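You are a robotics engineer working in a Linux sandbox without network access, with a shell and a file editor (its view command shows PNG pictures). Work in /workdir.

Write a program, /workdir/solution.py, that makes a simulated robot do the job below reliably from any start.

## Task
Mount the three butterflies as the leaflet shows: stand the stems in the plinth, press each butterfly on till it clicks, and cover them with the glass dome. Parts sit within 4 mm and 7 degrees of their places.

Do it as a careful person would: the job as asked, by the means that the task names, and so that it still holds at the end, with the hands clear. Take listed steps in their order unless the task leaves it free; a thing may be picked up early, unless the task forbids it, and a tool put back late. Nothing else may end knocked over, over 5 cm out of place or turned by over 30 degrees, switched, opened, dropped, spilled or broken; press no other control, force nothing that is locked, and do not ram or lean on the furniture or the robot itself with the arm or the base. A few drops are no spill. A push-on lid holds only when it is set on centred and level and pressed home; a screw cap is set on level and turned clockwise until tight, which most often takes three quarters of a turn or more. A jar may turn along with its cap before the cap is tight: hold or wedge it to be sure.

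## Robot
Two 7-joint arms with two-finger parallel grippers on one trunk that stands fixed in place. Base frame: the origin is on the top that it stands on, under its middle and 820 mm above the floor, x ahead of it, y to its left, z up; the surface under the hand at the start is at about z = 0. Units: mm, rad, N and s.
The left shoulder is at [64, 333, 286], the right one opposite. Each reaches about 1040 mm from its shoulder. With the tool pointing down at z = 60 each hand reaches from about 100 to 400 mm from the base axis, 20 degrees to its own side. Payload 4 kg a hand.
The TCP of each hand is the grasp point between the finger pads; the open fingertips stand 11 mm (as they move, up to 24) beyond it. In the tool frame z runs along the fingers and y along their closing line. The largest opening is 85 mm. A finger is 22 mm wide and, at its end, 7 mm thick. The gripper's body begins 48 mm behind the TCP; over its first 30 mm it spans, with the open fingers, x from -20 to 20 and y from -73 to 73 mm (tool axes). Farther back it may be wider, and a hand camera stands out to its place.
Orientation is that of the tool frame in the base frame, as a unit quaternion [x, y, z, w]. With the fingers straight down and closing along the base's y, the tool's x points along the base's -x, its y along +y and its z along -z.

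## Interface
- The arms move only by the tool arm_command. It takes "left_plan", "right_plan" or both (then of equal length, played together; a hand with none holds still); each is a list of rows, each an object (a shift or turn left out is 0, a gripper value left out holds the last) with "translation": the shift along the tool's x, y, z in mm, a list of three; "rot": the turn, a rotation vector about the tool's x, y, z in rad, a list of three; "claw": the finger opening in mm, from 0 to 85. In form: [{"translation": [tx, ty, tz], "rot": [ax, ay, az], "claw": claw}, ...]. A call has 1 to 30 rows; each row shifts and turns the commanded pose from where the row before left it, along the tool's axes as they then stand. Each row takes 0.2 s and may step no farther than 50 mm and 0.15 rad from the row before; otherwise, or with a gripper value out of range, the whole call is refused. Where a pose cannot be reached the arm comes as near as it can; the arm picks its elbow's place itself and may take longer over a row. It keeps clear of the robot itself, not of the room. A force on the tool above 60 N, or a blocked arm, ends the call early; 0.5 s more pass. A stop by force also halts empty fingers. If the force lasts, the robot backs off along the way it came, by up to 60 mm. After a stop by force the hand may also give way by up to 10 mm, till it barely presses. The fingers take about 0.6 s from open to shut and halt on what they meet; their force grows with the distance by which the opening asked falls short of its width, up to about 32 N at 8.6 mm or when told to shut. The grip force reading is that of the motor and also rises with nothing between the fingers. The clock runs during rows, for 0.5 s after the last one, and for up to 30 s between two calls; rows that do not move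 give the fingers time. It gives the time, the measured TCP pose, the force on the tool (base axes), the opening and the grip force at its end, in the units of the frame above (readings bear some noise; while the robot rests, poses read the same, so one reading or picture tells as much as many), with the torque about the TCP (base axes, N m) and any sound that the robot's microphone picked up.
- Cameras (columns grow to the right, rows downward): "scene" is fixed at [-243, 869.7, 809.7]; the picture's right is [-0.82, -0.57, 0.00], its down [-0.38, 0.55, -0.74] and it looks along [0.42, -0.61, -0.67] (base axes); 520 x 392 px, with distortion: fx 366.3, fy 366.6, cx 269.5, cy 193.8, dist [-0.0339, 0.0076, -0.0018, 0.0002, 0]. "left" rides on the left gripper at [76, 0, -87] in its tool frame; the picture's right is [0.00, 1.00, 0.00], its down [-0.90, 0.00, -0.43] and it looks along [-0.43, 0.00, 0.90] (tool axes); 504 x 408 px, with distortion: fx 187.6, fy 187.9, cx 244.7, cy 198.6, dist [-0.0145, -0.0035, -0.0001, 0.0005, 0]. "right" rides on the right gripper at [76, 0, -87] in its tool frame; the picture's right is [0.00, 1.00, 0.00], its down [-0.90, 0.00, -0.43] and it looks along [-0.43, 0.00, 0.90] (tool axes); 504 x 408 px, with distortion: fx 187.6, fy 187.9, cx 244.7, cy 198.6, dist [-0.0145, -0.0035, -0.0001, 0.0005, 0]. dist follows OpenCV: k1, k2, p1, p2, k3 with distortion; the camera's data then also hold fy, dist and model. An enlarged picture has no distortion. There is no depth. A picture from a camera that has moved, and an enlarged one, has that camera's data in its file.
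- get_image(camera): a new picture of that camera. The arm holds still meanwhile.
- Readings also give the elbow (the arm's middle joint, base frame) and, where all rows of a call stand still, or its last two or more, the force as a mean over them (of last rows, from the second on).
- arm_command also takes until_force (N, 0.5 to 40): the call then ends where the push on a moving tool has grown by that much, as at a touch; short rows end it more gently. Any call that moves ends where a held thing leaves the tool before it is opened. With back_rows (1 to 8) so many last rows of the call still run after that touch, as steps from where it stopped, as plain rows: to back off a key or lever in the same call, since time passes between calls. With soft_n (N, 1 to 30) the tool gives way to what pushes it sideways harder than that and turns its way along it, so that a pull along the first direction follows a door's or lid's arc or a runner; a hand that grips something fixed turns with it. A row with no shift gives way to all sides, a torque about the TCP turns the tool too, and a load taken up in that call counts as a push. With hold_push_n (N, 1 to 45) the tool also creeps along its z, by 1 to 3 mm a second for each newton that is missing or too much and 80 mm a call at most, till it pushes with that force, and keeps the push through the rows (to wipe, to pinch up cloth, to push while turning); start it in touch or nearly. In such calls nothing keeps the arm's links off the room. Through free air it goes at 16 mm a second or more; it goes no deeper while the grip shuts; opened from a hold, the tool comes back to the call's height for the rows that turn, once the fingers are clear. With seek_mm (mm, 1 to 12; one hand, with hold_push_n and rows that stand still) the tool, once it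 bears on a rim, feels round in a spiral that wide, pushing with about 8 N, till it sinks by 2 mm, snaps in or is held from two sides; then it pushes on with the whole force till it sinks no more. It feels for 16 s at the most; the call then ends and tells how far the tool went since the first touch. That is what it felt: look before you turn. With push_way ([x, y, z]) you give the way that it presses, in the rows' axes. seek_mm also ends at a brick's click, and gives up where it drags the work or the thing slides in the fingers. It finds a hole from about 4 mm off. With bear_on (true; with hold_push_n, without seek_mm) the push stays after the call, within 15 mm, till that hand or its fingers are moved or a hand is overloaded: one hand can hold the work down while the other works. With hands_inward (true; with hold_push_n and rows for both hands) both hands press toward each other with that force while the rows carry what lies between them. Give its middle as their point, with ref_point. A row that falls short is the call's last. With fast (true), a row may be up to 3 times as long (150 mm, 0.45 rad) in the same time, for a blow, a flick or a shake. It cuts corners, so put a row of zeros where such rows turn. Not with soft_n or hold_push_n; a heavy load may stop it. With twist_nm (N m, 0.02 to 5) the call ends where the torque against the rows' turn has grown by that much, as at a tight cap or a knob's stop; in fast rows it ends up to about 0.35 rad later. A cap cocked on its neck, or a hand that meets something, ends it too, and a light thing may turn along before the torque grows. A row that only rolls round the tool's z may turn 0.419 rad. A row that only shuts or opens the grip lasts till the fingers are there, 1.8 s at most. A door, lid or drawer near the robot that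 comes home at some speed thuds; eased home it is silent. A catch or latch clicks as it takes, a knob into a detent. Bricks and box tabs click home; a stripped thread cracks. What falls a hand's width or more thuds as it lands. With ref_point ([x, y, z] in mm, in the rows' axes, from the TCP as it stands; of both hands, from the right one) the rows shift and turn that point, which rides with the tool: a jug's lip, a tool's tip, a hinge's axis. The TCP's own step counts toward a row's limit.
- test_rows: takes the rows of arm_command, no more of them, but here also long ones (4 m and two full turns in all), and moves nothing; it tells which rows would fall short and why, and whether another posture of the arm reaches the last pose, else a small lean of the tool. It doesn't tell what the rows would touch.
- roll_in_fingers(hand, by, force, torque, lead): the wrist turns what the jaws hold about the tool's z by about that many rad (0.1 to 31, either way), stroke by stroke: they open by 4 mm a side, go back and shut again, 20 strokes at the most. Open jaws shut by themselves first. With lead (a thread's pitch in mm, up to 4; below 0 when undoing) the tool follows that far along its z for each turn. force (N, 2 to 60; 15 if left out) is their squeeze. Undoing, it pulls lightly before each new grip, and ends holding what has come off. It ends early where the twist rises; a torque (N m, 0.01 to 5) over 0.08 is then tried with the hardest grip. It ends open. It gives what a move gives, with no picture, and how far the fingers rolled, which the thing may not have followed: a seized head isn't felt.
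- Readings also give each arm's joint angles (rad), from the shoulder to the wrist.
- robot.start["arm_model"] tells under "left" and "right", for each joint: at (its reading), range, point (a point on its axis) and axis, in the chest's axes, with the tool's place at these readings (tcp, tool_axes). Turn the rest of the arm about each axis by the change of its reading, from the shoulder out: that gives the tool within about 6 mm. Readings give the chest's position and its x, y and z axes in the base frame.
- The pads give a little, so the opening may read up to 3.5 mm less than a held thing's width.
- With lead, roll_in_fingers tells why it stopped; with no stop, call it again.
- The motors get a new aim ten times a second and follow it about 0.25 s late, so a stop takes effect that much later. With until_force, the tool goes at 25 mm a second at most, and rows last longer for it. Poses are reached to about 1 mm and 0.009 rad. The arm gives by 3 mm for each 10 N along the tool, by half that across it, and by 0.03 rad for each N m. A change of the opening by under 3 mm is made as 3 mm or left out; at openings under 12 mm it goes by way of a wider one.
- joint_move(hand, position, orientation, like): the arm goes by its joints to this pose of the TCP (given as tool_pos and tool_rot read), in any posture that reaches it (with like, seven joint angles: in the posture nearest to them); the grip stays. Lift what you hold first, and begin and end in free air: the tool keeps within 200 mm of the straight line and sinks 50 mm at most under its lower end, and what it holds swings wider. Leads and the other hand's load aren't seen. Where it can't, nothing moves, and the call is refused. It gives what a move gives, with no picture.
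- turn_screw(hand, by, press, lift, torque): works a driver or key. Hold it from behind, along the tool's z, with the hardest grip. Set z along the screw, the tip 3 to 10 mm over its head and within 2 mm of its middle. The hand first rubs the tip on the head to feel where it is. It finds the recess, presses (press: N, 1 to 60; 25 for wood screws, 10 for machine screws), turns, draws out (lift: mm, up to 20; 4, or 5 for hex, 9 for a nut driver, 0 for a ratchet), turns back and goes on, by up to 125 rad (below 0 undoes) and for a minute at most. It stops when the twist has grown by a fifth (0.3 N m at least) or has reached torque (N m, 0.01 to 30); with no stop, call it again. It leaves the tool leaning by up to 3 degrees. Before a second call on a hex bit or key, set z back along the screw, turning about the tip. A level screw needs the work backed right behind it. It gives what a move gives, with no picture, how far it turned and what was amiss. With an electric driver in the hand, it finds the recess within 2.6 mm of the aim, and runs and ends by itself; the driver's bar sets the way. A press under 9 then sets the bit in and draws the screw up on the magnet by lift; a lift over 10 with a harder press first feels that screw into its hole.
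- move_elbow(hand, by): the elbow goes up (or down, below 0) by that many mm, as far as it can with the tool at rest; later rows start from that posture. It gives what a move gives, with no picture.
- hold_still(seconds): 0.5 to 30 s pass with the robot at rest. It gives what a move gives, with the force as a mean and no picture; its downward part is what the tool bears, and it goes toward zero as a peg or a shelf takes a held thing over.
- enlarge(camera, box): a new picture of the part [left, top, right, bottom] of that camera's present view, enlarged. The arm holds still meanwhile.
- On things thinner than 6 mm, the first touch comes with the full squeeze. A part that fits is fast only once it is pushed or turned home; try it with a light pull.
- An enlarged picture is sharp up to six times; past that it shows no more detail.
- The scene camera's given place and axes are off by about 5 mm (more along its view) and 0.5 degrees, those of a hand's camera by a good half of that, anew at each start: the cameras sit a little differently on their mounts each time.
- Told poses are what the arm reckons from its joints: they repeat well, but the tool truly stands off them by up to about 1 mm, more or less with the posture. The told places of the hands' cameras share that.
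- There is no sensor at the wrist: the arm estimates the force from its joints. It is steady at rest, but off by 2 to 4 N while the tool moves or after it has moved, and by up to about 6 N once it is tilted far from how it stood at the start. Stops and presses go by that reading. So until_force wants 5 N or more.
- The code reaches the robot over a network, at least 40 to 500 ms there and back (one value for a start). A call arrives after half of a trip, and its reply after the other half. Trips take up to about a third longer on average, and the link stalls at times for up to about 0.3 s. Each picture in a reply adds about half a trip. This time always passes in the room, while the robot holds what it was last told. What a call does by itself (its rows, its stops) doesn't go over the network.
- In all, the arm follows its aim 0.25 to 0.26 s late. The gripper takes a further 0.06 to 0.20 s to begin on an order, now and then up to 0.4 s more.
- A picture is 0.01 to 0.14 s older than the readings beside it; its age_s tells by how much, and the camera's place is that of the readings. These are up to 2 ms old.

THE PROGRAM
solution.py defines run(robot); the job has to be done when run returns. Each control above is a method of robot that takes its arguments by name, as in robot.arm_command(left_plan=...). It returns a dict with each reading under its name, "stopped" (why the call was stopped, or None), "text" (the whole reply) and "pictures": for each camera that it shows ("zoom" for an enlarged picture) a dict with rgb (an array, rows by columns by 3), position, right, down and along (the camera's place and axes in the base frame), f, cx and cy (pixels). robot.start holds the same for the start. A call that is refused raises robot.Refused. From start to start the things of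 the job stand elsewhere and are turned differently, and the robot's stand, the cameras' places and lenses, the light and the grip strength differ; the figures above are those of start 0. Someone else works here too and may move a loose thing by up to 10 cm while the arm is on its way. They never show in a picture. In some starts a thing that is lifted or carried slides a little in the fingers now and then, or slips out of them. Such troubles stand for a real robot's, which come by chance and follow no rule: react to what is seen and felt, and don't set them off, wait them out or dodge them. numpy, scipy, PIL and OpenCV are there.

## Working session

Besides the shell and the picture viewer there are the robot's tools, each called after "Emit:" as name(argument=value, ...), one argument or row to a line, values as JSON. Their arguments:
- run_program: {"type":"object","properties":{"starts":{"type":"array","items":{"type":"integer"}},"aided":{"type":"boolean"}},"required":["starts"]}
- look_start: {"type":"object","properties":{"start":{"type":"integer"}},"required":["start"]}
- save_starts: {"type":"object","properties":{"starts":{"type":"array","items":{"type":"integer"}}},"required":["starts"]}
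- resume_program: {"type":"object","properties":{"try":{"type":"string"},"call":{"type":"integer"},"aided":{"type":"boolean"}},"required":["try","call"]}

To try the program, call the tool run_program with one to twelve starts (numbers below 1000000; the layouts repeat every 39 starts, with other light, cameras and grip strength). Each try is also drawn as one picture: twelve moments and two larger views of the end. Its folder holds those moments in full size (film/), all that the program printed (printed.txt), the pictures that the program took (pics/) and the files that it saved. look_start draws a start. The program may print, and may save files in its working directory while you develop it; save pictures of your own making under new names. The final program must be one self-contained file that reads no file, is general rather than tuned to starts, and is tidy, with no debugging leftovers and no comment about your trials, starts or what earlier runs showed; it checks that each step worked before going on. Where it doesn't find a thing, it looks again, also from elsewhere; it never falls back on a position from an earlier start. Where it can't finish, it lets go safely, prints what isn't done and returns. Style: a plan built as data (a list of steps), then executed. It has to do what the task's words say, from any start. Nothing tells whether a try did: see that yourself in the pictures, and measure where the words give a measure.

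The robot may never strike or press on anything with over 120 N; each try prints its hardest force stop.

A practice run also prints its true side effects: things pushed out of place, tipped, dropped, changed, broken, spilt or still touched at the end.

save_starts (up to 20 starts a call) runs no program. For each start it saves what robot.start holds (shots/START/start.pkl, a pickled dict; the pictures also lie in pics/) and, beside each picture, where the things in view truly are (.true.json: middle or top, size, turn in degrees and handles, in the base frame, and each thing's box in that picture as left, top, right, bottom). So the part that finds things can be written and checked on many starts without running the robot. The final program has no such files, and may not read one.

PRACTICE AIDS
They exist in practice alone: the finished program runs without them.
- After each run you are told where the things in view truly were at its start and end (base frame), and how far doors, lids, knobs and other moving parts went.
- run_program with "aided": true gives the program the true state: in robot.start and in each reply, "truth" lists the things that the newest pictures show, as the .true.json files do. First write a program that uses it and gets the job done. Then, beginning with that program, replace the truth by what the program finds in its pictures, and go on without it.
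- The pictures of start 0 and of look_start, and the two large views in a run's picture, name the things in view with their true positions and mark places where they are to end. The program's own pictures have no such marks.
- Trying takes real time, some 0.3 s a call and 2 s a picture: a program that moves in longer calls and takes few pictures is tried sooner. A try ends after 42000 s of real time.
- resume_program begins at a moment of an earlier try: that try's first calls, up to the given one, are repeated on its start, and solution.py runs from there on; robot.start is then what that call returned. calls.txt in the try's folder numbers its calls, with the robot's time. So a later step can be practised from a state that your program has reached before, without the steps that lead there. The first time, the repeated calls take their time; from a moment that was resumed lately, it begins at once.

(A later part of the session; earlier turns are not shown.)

```bash
cd /workdir && ls && cat build.sh && wc -l src/*.py solution.py && cat dev_drop.py && cat dev_log.py
```

```text
__pycache__
build.sh
dev_collect0.py
dev_collect1.py
dev_drop.py
dev_log.py
dev_steps.py
dev_survey.py
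dev_x.py
dv.py
e1.py
e2.py
ed.py
err13.pkl
k.py
lg.py
lib0.py
m.png
m2.png
mock.py
mont.py
o1.txt
o2.txt
pics
rect.py
rep.py
runs
sh.sh
shots
sol_dev_backup.py
solution.py
src
src_v1
src_v2
src_v3
start0
t1.py
t10.py
t11.py
t12.py
t13.py
t14.py
t15.py
t16.py
t17.py
t18.py
t19.py
t2.py
t20.py
t21.py
t22.py
t23.py
t24.py
t25.py
t26.py
t27.py
t28.py
t3.py
t30.py
t31.py
t32.py
t33.py
t4.py
t5.py
t6.py
t7.py
t8.py
t9.py
tab.py
#!/bin/sh
# build.sh [dev]
cd /workdir
if [ "$1" = dev ]; then cat src/[1-8]*.py dev_log.py > solution.py; else cat src/[1-8]*.py > solution.py; fi
python3 -m py_compile solution.py && wc -l solution.py
   152 src/10_geometry.py
   166 src/20_shapes.py
    80 src/25_plan.py
   217 src/30_vision.py
   194 src/40_hands.py
   168 src/50_bench.py
   251 src/60_survey.py
   220 src/70_handling.py
   264 src/80_mounting.py
  1777 solution.py
  3489 total

# ---- dev: injected drops
_move=Hand.move
def move(self,goal,stride,**o):
    if 'rng' not in DEV:
        DEV['rng']=np.random.default_rng(int(self.lens['rgb'].sum())%10**6); DEV['victims']=list(DEV['rng'].choice(SMALL_PARTS,NDROP,replace=False)); print('victims',DEV['victims'])
    rng=DEV['rng']
    if self.load and self.load.name in DEV['victims'] and not o and self.off(goal)>25 and rng.random()<(.25 if stride<10 else .7):
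        L=line(self.pose,goal,3); _move(self,L[int(len(L)*rng.uniform(.3,1))-1],stride)
        DEV['victims'].remove(self.load.name); print('DROP',desc(self.held))
        self.grip(self.gap+8); self.command(3*[{}]); self.grip(0)
        raise Setback('dev drop')
    return _move(self,goal,stride,**o)
Hand.move=move
NDROP=1


# ---- dev logging
import pickle, time, builtins
LOG=[]; MOV=[]; DEV={'pad':3500,'n':0,'t0':time.process_time()}
def _sol(S): return [(s.frame,s.half,s.is_round,s.is_clear) for s in S]
def desc(b):
    return f"{b.name} {np.round(b.pose[:3,3],1)} tilt {tilt(b.pose):.1f} yaw {np.degrees(np.arctan2(-b.pose[0,1],b.pose[1,1])):.1f}"
np.set_printoptions(precision=2,suppress=True,linewidth=200)
_call=Link.call
def call(self,control,**k):
    was=dict(self.readings); r=_call(self,control,**k); DEV['calls']=DEV.get('calls',0)+1; DEV['link']=self
    if control=='enlarge': r['pictures']['zoom']['id']=DEV['n']; DEV['n']+=1
    if control=='arm_command':
        h='left' if 'left_plan' in k else 'right'
        rows=k[h+'_plan']
        if len(rows)==1 and 'rot' in rows[0]: MOV.append((h,Rotation.from_quat(was[h+'_tool_rot']).apply(rows[0]['translation']),np.subtract(r[h+'_tool_pos'],was[h+'_tool_pos']),DEV['calls']))
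        print(f"  #{DEV['calls']} {h[0]} rows {len(k[h+'_plan'])} {({a:b for a,b in k.items() if 'plan' not in a and a!='push_way'}) or ''} {r[h+'_tool_pos']} F{r[h+'_wrist_force']} gap {r[h+'_finger_gap']} el {norm(r[h+'_elbow']-DEV['hands'][h].posture(DEV['hands'][h].pose[None])[0][0,0]):.0f}",(r.get('stopped') or '')[:160],r.get('heard') or '',*[l[:200] for l in r['text'].split('\n') if 'out of reach' in l])
    if control=='move_elbow': h=k['hand']; print(f"  #{DEV['calls']} {h[0]} elbow el {norm(r[h+'_elbow']-DEV['hands'][h].posture(DEV['hands'][h].pose[None])[0][0,0]):.0f} q {r[h+'_joint angles']}")
    return r
Link.call=call
_hi=Hand.__init__
def hi(self,link,side): _hi(self,link,side); DEV.setdefault('hands',{})[side]=self
Hand.__init__=hi
_vi=View.__init__
def vi(self,picture,*a,**k): _vi(self,picture,*a,**k); self.id=picture.get('id')
View.__init__=vi
_fit=fit
def fit(body,spread,views,scenery=(),pivot=None,mount_spread=None):
    import sys
    eyes=[v.eye for v in views]
    F=_fit(body,spread,views,scenery,pivot,mount_spread)
    fr=sys._getframe(1); tags=[]
    while fr and len(tags)<3:
        if not fr.f_code.co_name.startswith('<') and fr.f_code.co_name not in('refit','fit_plinth','fit_seated'): tags.append(fr.f_code.co_name)
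        fr=fr.f_back
    tr=[t for t in DEV['link'].readings.get('truth') or [] if all(w in t['name'] for w in body.name.split()) and 'size' in t]
    e=''
    if tr: e=f" err {np.round(F.body.at(F.body.shape.length/2)-tr[0]['centre'],1)} tilt {tr[0]['tilt']}"
    if F.quality>.3 and tags[0]!='find_plinth' or F.quality>.65 or 'find' not in tags[0]: print(f"F{len(LOG)} {tags[0]} {desc(F.body)} q {F.quality:.2f} sh {F.shares} seen {F.seen} pics {[v.id for v in views]} moved {norm(F.body.at(22)-body.at(22)):.1f}{e}")
    LOG.append(dict(tag=tags,name=body.name,pose0=body.pose,spread=spread,pivot=pivot,mount=mount_spread,scenery=_sol(scenery),views=[(v.id,e,v.doubt,_sol(v.blockers)) for v,e in zip(views,eyes)],pose=F.body.pose,shares=F.shares,seen=F.seen,slips=F.slips,quality=F.quality,truth=tr[0] if tr else None,call=DEV['calls']))
    return F
_run=run
def run(robot):
    try: _run(robot)
    finally:
        pickle.dump(LOG,open('log.pkl','wb')); pickle.dump(MOV,open('mov.pkl','wb'))
        print('cpu',round(time.process_time()-DEV['t0']),'pics',DEV['n'])
        print('\n'*DEV.get('pad',0),end='')
PATIENCE=7
```

```bash
cd /workdir && cat src/10_geometry.py src/20_shapes.py src/25_plan.py
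```

```text
"""Mount three enamel butterflies on brass stems in a plinth and cover them with a glass dome.

Every thing is found by fitting its outline to the pictures of the two hand cameras.  One hand
carries a part while the other watches it from the side.  Lengths are in mm, and poses are
4 x 4 matrices in the base frame.
"""
from collections import deque
from contextlib import suppress
from copy import copy
from dataclasses import dataclass, field, replace
from functools import cache, cached_property
from itertools import chain, islice, permutations, product

import cv2
import numpy as np
from numpy.linalg import inv, norm
from scipy.sparse.csgraph import dijkstra
from scipy.spatial.transform import Rotation


class Setback(Exception):
    """A step did not work out; it may be tried again after a fresh look."""


# ------------------------------------------------------------------------------------ geometry

UP = np.array([0.0, 0.0, 1.0])


def shift(*offset):
    pose = np.eye(4)
    pose[:3, 3] = np.hstack(offset)
    return pose


def spin(vector):
    pose = np.eye(4)
    pose[:3, :3] = Rotation.from_rotvec(vector).as_matrix()
    return pose


def turn(axis, degrees):
    return spin(np.radians(degrees) * np.eye(3)["xyz".index(axis)])


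def rotvec(pose):
    return Rotation.from_matrix(pose[:3, :3]).as_rotvec()


def carry(pose, points):
    """Points moved by a pose, or by each of a stack of poses."""
    return points @ np.swapaxes(pose[..., :3, :3], -1, -2) + pose[..., None, :3, 3]


def unit(vectors):
    return vectors / np.maximum(norm(vectors, axis=-1, keepdims=True), 1e-9)


def dot(a, b):
    return (a * b).sum(-1)


def swing(a, b):
    """The rotation vector of the shortest turn from direction a to direction b."""
    axis = np.cross(a, b)
    return unit(axis) * np.arctan2(norm(axis), a @ b)


def tilt(pose):
    return np.degrees(norm(swing(UP, pose[:3, 2])))


def distance(a, b):
    """How far poses are apart; a turn of one degree counts about as 2 mm."""
    return norm((a - b)[..., :3, 3], axis=-1) + 80 * norm((a - b)[..., :3, :3], axis=(-2, -1))


def line(start, goal, stride=10.0, extra_turns=0):
    """Poses from start to goal: straight, with z swung the short way and rolled as needed."""
    tip = swing(start[:3, 2], goal[:3, 2])
    roll = rotvec(inv(spin(tip) @ start) @ goal)[2] + 2 * np.pi * extra_turns
    way = goal[:3, 3] - start[:3, 3]
    count = int(np.ceil(max(norm(way) / stride, (norm(tip) + abs(roll)) * 300 / stride, 1)))
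    share = np.arange(1, count + 1)[:, None] / count
    poses = np.tile(np.eye(4), (count, 1, 1))
    poses[:, :3, :3] = (Rotation.from_rotvec(share * tip).as_matrix() @ start[:3, :3]
                        @ Rotation.from_rotvec(share * roll * UP).as_matrix())
    poses[:, :3, 3] = start[:3, 3] + share * way
    return poses


@dataclass
class Solid:
    """A box, or a cylinder along z, centred on its frame."""
    frame: np.ndarray
    half: np.ndarray
    is_round: bool = False
    is_clear: bool = False

    def moved(self, pose):
        return replace(self, frame=pose @ self.frame)

    def local(self, points):
        return (points - self.frame[:3, 3]) @ self.frame[:3, :3]

    def distance(self, points):
        x, y, z = np.moveaxis(np.abs(self.local(points)), -1, 0)
        if self.is_round:
            x, y = np.sqrt(x * x + y * y), 0.0 * y
        x, y, z = x - self.half[0], y - self.half[1], z - self.half[2]
        outside = np.sqrt(np.maximum(x, 0) ** 2 + np.maximum(y, 0) ** 2 + np.maximum(z, 0) ** 2)
        return outside + np.minimum(np.maximum(np.maximum(x, y), z), 0)

    def hides(self, points, eye, margin):
        """Whether the solid, grown by margin, stands between the eye and each point."""
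        origin, half = self.local(eye), self.half + margin
        ray = self.local(points) - origin + 1e-9
        a, b = (-half - origin) / ray, (half - origin) / ray
        enter, leave = np.minimum(a, b).max(1), np.maximum(a, b).min(1)
        if self.is_round:
            square = dot(ray[:, :2], ray[:, :2])
            nearest = -(ray[:, :2] @ origin[:2]) / square
            chord = nearest ** 2 - (origin[:2] @ origin[:2] - half[0] ** 2) / square
            chord = np.sqrt(np.maximum(chord, 0))
            enter, leave = np.maximum(enter, nearest - chord), np.minimum(leave, nearest + chord)
        return (enter < leave) & (enter < 1) & (leave > 0)

    def skin(self, spacing):
        """Points spread over the surface."""
        axes = [np.linspace(-h, h, int(np.ceil(2 * h / spacing)) + 1) for h in self.half]
        grid = np.array(list(product(*axes)))
        grid = grid[(np.abs(grid) > self.half - 1e-6).any(1)]
        if self.is_round:
            grid[:, :2] = unit(grid[:, :2]) * np.abs(grid[:, :2]).max(1, keepdims=True)
        return carry(self.frame, grid)


def box(*spans):
    spans = np.array(spans, float)
    return Solid(shift(spans.mean(1)), np.ptp(spans, axis=1) / 2)


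def cylinder(radius, bottom, top, x=0.0, y=0.0, is_clear=False):
    half = np.array([radius, radius, (top - bottom) / 2])
    return Solid(shift(x, y, (bottom + top) / 2), half, True, is_clear)


def rod(a, b, radius):
    frame = shift(a) @ spin(swing(UP, unit(b - a)))
    return cylinder(radius, -radius / 2, norm(b - a) + radius / 2).moved(frame)


# -------------------------------------------------------------------------------------- shapes
# An edge sample is a row: point, tangent, the side on which the outside lies, the way its face
# looks (the last two are zero where they do not matter), and the radius of a rounded edge.

def strand(corners, radius=0.0, facing=(0, 0, 0), rim_of=None, spacing=1.5):
    """Edge samples along a polyline; with rim_of it is the rim of a plate with that normal."""
    corners = np.array(corners, float)
    lengths = np.r_[0, np.cumsum(norm(np.diff(corners, axis=0), axis=1))]
    count = max(2, int(lengths[-1] / spacing))
    along = (np.arange(count) + 0.5) * lengths[-1] / count
    points = np.stack([np.interp(along, lengths, c) for c in corners.T], 1)
    tangents = unit(np.diff(corners, axis=0))[np.searchsorted(lengths, along) - 1]
    outside = np.cross(tangents, rim_of) if rim_of else 0 * points
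    rest = np.c_[outside, np.tile(np.r_[facing, radius], (count, 1))]
    return np.vstack([np.c_[points, side * tangents, rest] for side in ((1, -1) if radius else (1,))])


def ring(size, z, x=0.0, y=0.0, **options):
    angles = np.linspace(0, 2 * np.pi, 97)
    corners = np.c_[x + size * np.cos(angles), y + size * np.sin(angles), np.full(97, z)]
    return strand(corners, **options)


def shaft(radius, bottom, top, **options):
    return strand([(0, 0, bottom), (0, 0, top)], radius, **options)


@dataclass(eq=False)
class Shape:
    solids: list
    edges: np.ndarray
    length: float = 0.0
    symmetry: float = 15.0    # it looks the same when turned by this many degrees


def stem_shape(length):
    """The collar and the ends count most, since any straight edge looks like the shaft."""
    edges = [shaft(3, 2, 20, spacing=4.5), shaft(6.4, 22, 31, spacing=1.0), shaft(3, 33, length - 2, spacing=4.5),
             ring(6.4, 22), ring(6.4, 31), ring(2, length, spacing=1.0), ring(2, 0, spacing=1.0)]
    return Shape([cylinder(3, 2, length - 2), cylinder(2, 0, length), cylinder(6.4, 22, 31)],
                 np.vstack(edges), length)


WING_RIMS = [[(4.6, 18.6), (9.1, 14.9), (13.9, 16.8), (15.5, 22.1), (12.6, 25.7)],
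             [(13.8, 28.7), (19.0, 32.2), (21.6, 39.4), (21.0, 43.1), (14.9, 42.1), (6.3, 36.5), (4.0, 32.0)]]
ENAMELS = [[(3.7, 29.8), (12.8, 29.0), (17.3, 31.9), (19.4, 38.1), (18.7, 41.4), (13.8, 40.7), (6.9, 36.0)],
           [(2.8, 26.1), (4.6, 19.7), (8.6, 16.3), (12.7, 18.2), (13.9, 22.5), (11.3, 25.8)]]


def butterfly_shape():
    """The socket stands on the origin; the wings spread along y, alike on both faces."""
    edges = [shaft(6.25, 0, 12, spacing=0.8), ring(6.25, 0, spacing=1.0), ring(6.25, 12)]
    for side in (1, -1):
        edges += [strand([(0, side * y, z) for y, z in rim], 1.0, rim_of=(side, 0, 0)) for rim in WING_RIMS]
        for face, enamel in product((1, -1), ENAMELS):
            edges.append(strand([(1.3 * face, side * y, z) for y, z in enamel + enamel[:1]], facing=(face, 0, 0)))
    solids = [cylinder(6.25, 0, 12), cylinder(2.5, 12, 37),
              box((-1.6, 1.6), (-23, 23), (27, 44)), box((-1.6, 1.6), (-17, 17), (13.5, 27))]
    return Shape(solids, np.vstack(edges), 44.0, 180.0)


def dome_shape():
    edges = [ring(52.4, 1.6, radius=1.3, spacing=4), shaft(12, 163, 175, spacing=1.5),
             ring(12, 175, spacing=2), ring(12, 163, spacing=2), ring(12, 151, spacing=2)]
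    solids = [cylinder(55.5, 0, 138, is_clear=True), cylinder(42, 138, 152, is_clear=True),
              cylinder(12, 163, 175), cylinder(6.5, 152, 179)]
    return Shape(solids, np.vstack(edges), 179.0)


# The plinth's x runs from its nameplate to its back, so y is to the left as the leaflet is read.
HOLES = {"back": (21.0, 0.0), "front left": (-10.5, 18.2), "front right": (-10.5, -18.2)}
FELT_TOP, HOLE_DEPTH, DOME_LEDGE, SOCKET_DEPTH = 26.0, 20.0, 16.0, 10.0

# The board carries a rack with a hole for each stem and a peg for each butterfly.
BOARD_TOP = 8.0
RACK_HOLES = [(x, 47.0, 12.0) for x in (-36.0, 2.0, 40.0)]
PEGS = [(x, -171.0, 16.0) for x in (-62.0, -20.0, 22.0)]


def plinth_shape(filled=()):
    """Over each of the holes that are filled, the top of a stem's collar shows."""
    edges = [ring(size, FELT_TOP + 0.2, *hole, spacing=1.2) for hole in HOLES.values() for size in (3.3, 5.6)]
    edges += [ring(6.4, FELT_TOP - HOLE_DEPTH + 31, *hole, spacing=1.0) for hole in filled]
    edges += [ring(49, FELT_TOP - 2.2, spacing=3), ring(49, DOME_LEDGE, spacing=6),
              ring(64, 10.3, spacing=6), ring(64, 0, spacing=6)]
    solids = [cylinder(64, 0, 10), cylinder(59, 10, DOME_LEDGE), cylinder(49, DOME_LEDGE, FELT_TOP - 2.2),
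              cylinder(46.6, DOME_LEDGE, FELT_TOP)]
    return Shape(solids, np.vstack(edges), FELT_TOP, 120.0)


def oblong(left, right, front, back, z):
    return strand([(left, front, z), (right, front, z), (right, back, z), (left, back, z), (left, front, z)], spacing=5)


def board_shape():
    solids = [box((-95, 95), (-200, 200), (0, BOARD_TOP)), box((-50, 54), (36, 58), (0, 25))]
    solids += [cylinder(size, 0, z + pin, x, y) for x, y, z in PEGS for size, pin in ((7, 0), (2.5, 9))]
    return Shape(solids, np.vstack([oblong(-88, 88, -193, 193, BOARD_TOP), oblong(-50, 54, 36, 58, 24.5)]), 0.0, 360.0)


STEMS = {"long stem": 105.0, "medium stem": 75.0, "short stem": 45.0}
BUTTERFLIES = {"blue butterfly": 290.0, "orange butterfly": 45.0, "yellow butterfly": 88.0}    # hues in Lab
SMALL_PARTS = (*STEMS, *BUTTERFLIES)
SHAPES = {"board": board_shape(), "plinth": plinth_shape(), "dome": dome_shape(),
          **{name: stem_shape(length) for name, length in STEMS.items()},
          **dict.fromkeys(BUTTERFLIES, butterfly_shape())}

# Space to keep out of, in the board's frame: shelves and mirror, the wall, and the salon's things all round.
OVERHEAD = [box((200, 400), (-900, -30), (420, 1200)), box((200, 400), (630, 1200), (420, 1200)),
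            box((290, 400), (-30, 630), (420, 1200))]
KEEP_OUT = [*OVERHEAD, box((335, 900), (-900, 1200), (0, 1200)),
            box((175, 400), (-900, 1200), (0, 120)), box((140, 400), (-900, 1200), (0, 15)),
            box((108, 400), (160, 330), (0, 85)), box((-90, 400), (-900, -240), (0, 35)),
            box((-90, 400), (-900, -260), (0, 55)), box((30, 400), (-900, -410), (0, 200)),
            box((-60, 400), (375, 1200), (0, 110)), box((-110, 400), (580, 1200), (0, 290))]
TALLEST = 195.0    # no part stands higher than this
TABLE_AND_POST = [box((-400, 900), (-1200, 1200), (-200, 0)), box((-160, 55), (-60, 60), (0, 1000))]


@dataclass(eq=False)
class Body:
    name: str
    pose: np.ndarray
    shape: Shape = None

    def __post_init__(self):
        self.shape = self.shape or SHAPES[self.name]

    def moved(self, motion):
        return replace(self, pose=motion @ self.pose)

    def solids(self):
        return [solid.moved(self.pose) for solid in self.shape.solids]

    def at(self, height):
        """The point at that height on its axis."""
        return self.pose[:3, 3] + height * self.pose[:3, 2]

    def bounds(self, margin=0.0):
        """Points all over it, and as many that far to every side."""
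        points = np.vstack([solid.skin(50) for solid in self.solids()])
        return np.vstack([points + margin * way for way in np.vstack([np.eye(3), -np.eye(3)])])


def fingertip(gap):
    """How far the fingertips stand beyond the TCP; the linkage swings them out as they shut."""
    return np.sqrt(57.5 ** 2 - (gap / 2 - 5.7) ** 2) - 33.0


def gripper(gap):
    """The camera, the palm, the fingers and their linkage, in the tool frame."""
    tip, inner = fingertip(gap), gap / 2
    solids = [box((30, 106), (-22, 22), (-135, -83)), box((-58, -30), (-22, 22), (-135, -83)),
              cylinder(44, -160, -104), box((-20, 20), (-42, 42), (-104, -72)), box((-18, 18), (-22, 22), (-72, -53))]
    for side in (1, -1):
        for width, (y0, y1), span in ((11, (0, 6.5), (tip - 37.5, tip)), (7.5, (6.5, 13), (tip - 40, tip - 5)),
                                      (14, (0, 18), (tip - 52, tip - 37.5))):
            solids.append(box((-width, width), (side * (inner + y0), side * (inner + y1)), span))
        root, joint = np.array([0, side * 13.2, -77.5]), np.array([0, side * (inner + 7.5), tip - 44.5])
        knuckle = np.array([0, side * (inner + 25.5), tip - 51])
        crank = np.array([0, side * (57 + gap / 9), -65 - gap / 3.2])
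        for width, a, b in ((18, root, root + 0.65 * (joint - root)), (13.5, root, joint), (14, joint, knuckle),
                            (11, knuckle, crank), (7, np.array([0, side * 30.6, -83.5]), crank)):
            link = box((-width, width), (-6.5, 6.5), (-6, norm(b - a) + 6))
            solids.append(link.moved(shift(a) @ spin(swing(UP, unit(b - a)))))
    return solids


# ---------------------------------------------------------------------------------------- plan

def nearest_like(place, body):
    """The place, turned about its axis as far toward the body as leaves its look unchanged."""
    (cosine, sine), step = (inv(place.pose) @ body.pose)[:2, 0], body.shape.symmetry
    return Body(place.name, place.pose @ turn("z", step * round(np.degrees(np.arctan2(sine, cosine)) / step)))


@dataclass(frozen=True)
class Step:
    """One part is to be set on its base."""
    part: str
    base: str
    spot: tuple      # where the part's foot belongs, in the plinth's frame
    depth: float     # how far it slides into or over its base
    hovers: tuple    # the heights over its seat at which it is measured and lined up
    clicks: bool = False

    def place(self, bench):
        """The part where it belongs."""
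        return Body(self.part, bench.things["plinth"].pose @ shift(self.spot))

    def seat(self, bench):
        """Like its place, but on a stem it follows the stem's lean."""
        place = self.place(bench)
        if self.base not in STEMS:
            return place
        stem = bench.body(self.base)
        top, lean = stem.at(STEMS[self.base] - self.depth), spin(swing(UP, stem.pose[:3, 2]))
        return place.moved(shift(top) @ lean @ shift(-place.at(0)))

    def would_seat(self, bench, body):
        """In that pose the part would rest in or on its base, however roughly."""
        if not {self.base, "plinth"} <= set(bench.things):
            return False
        miss = inv(self.seat(bench).pose) @ body.pose
        return norm(miss[:3, 3]) < 8 and tilt(miss) < 12

    def is_seated(self, bench):
        is_at_rest = self.part in bench.things and not bench.holder(self.part)
        return is_at_rest and self.would_seat(bench, bench.things[self.part])

    def is_capped(self, bench):
        """A butterfly sits on the part."""
        return any(step.base == self.part and step.is_seated(bench) for step in PLAN)

    def is_done(self, bench):
        if self.is_capped(bench):
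            return True
        if not self.is_seated(bench):
            return False
        body = bench.things[self.part]
        place = nearest_like(self.place(bench), body)
        if not self.clicks:
            return norm(place.at(10) - body.at(10)) < 3.5 and tilt(body.pose) < 6.5
        angle = np.degrees(norm(rotvec(inv(place.pose) @ body.pose)))
        return self.part in bench.pressed and norm(place.at(22) - body.at(22)) < 2.8 and angle < 5


def stand(stem, hole):
    return Step(stem, "plinth", (*HOLES[hole], FELT_TOP - HOLE_DEPTH), HOLE_DEPTH, (HOLE_DEPTH + 13,))


def press_on(butterfly, stem, hole):
    height = FELT_TOP - HOLE_DEPTH + STEMS[stem] - SOCKET_DEPTH
    return Step(butterfly, stem, (*HOLES[hole], height), SOCKET_DEPTH, (SOCKET_DEPTH + 13,), clicks=True)


PLAN = [
    stand("long stem", "back"),
    stand("medium stem", "front left"),
    stand("short stem", "front right"),
    press_on("yellow butterfly", "short stem", "front right"),
    press_on("orange butterfly", "medium stem", "front left"),
    press_on("blue butterfly", "long stem", "back"),
    Step("dome", "plinth", (0, 0, DOME_LEDGE), FELT_TOP - DOME_LEDGE, (148, 24)),
]
STEP_OF = {step.part: step for step in PLAN}
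```

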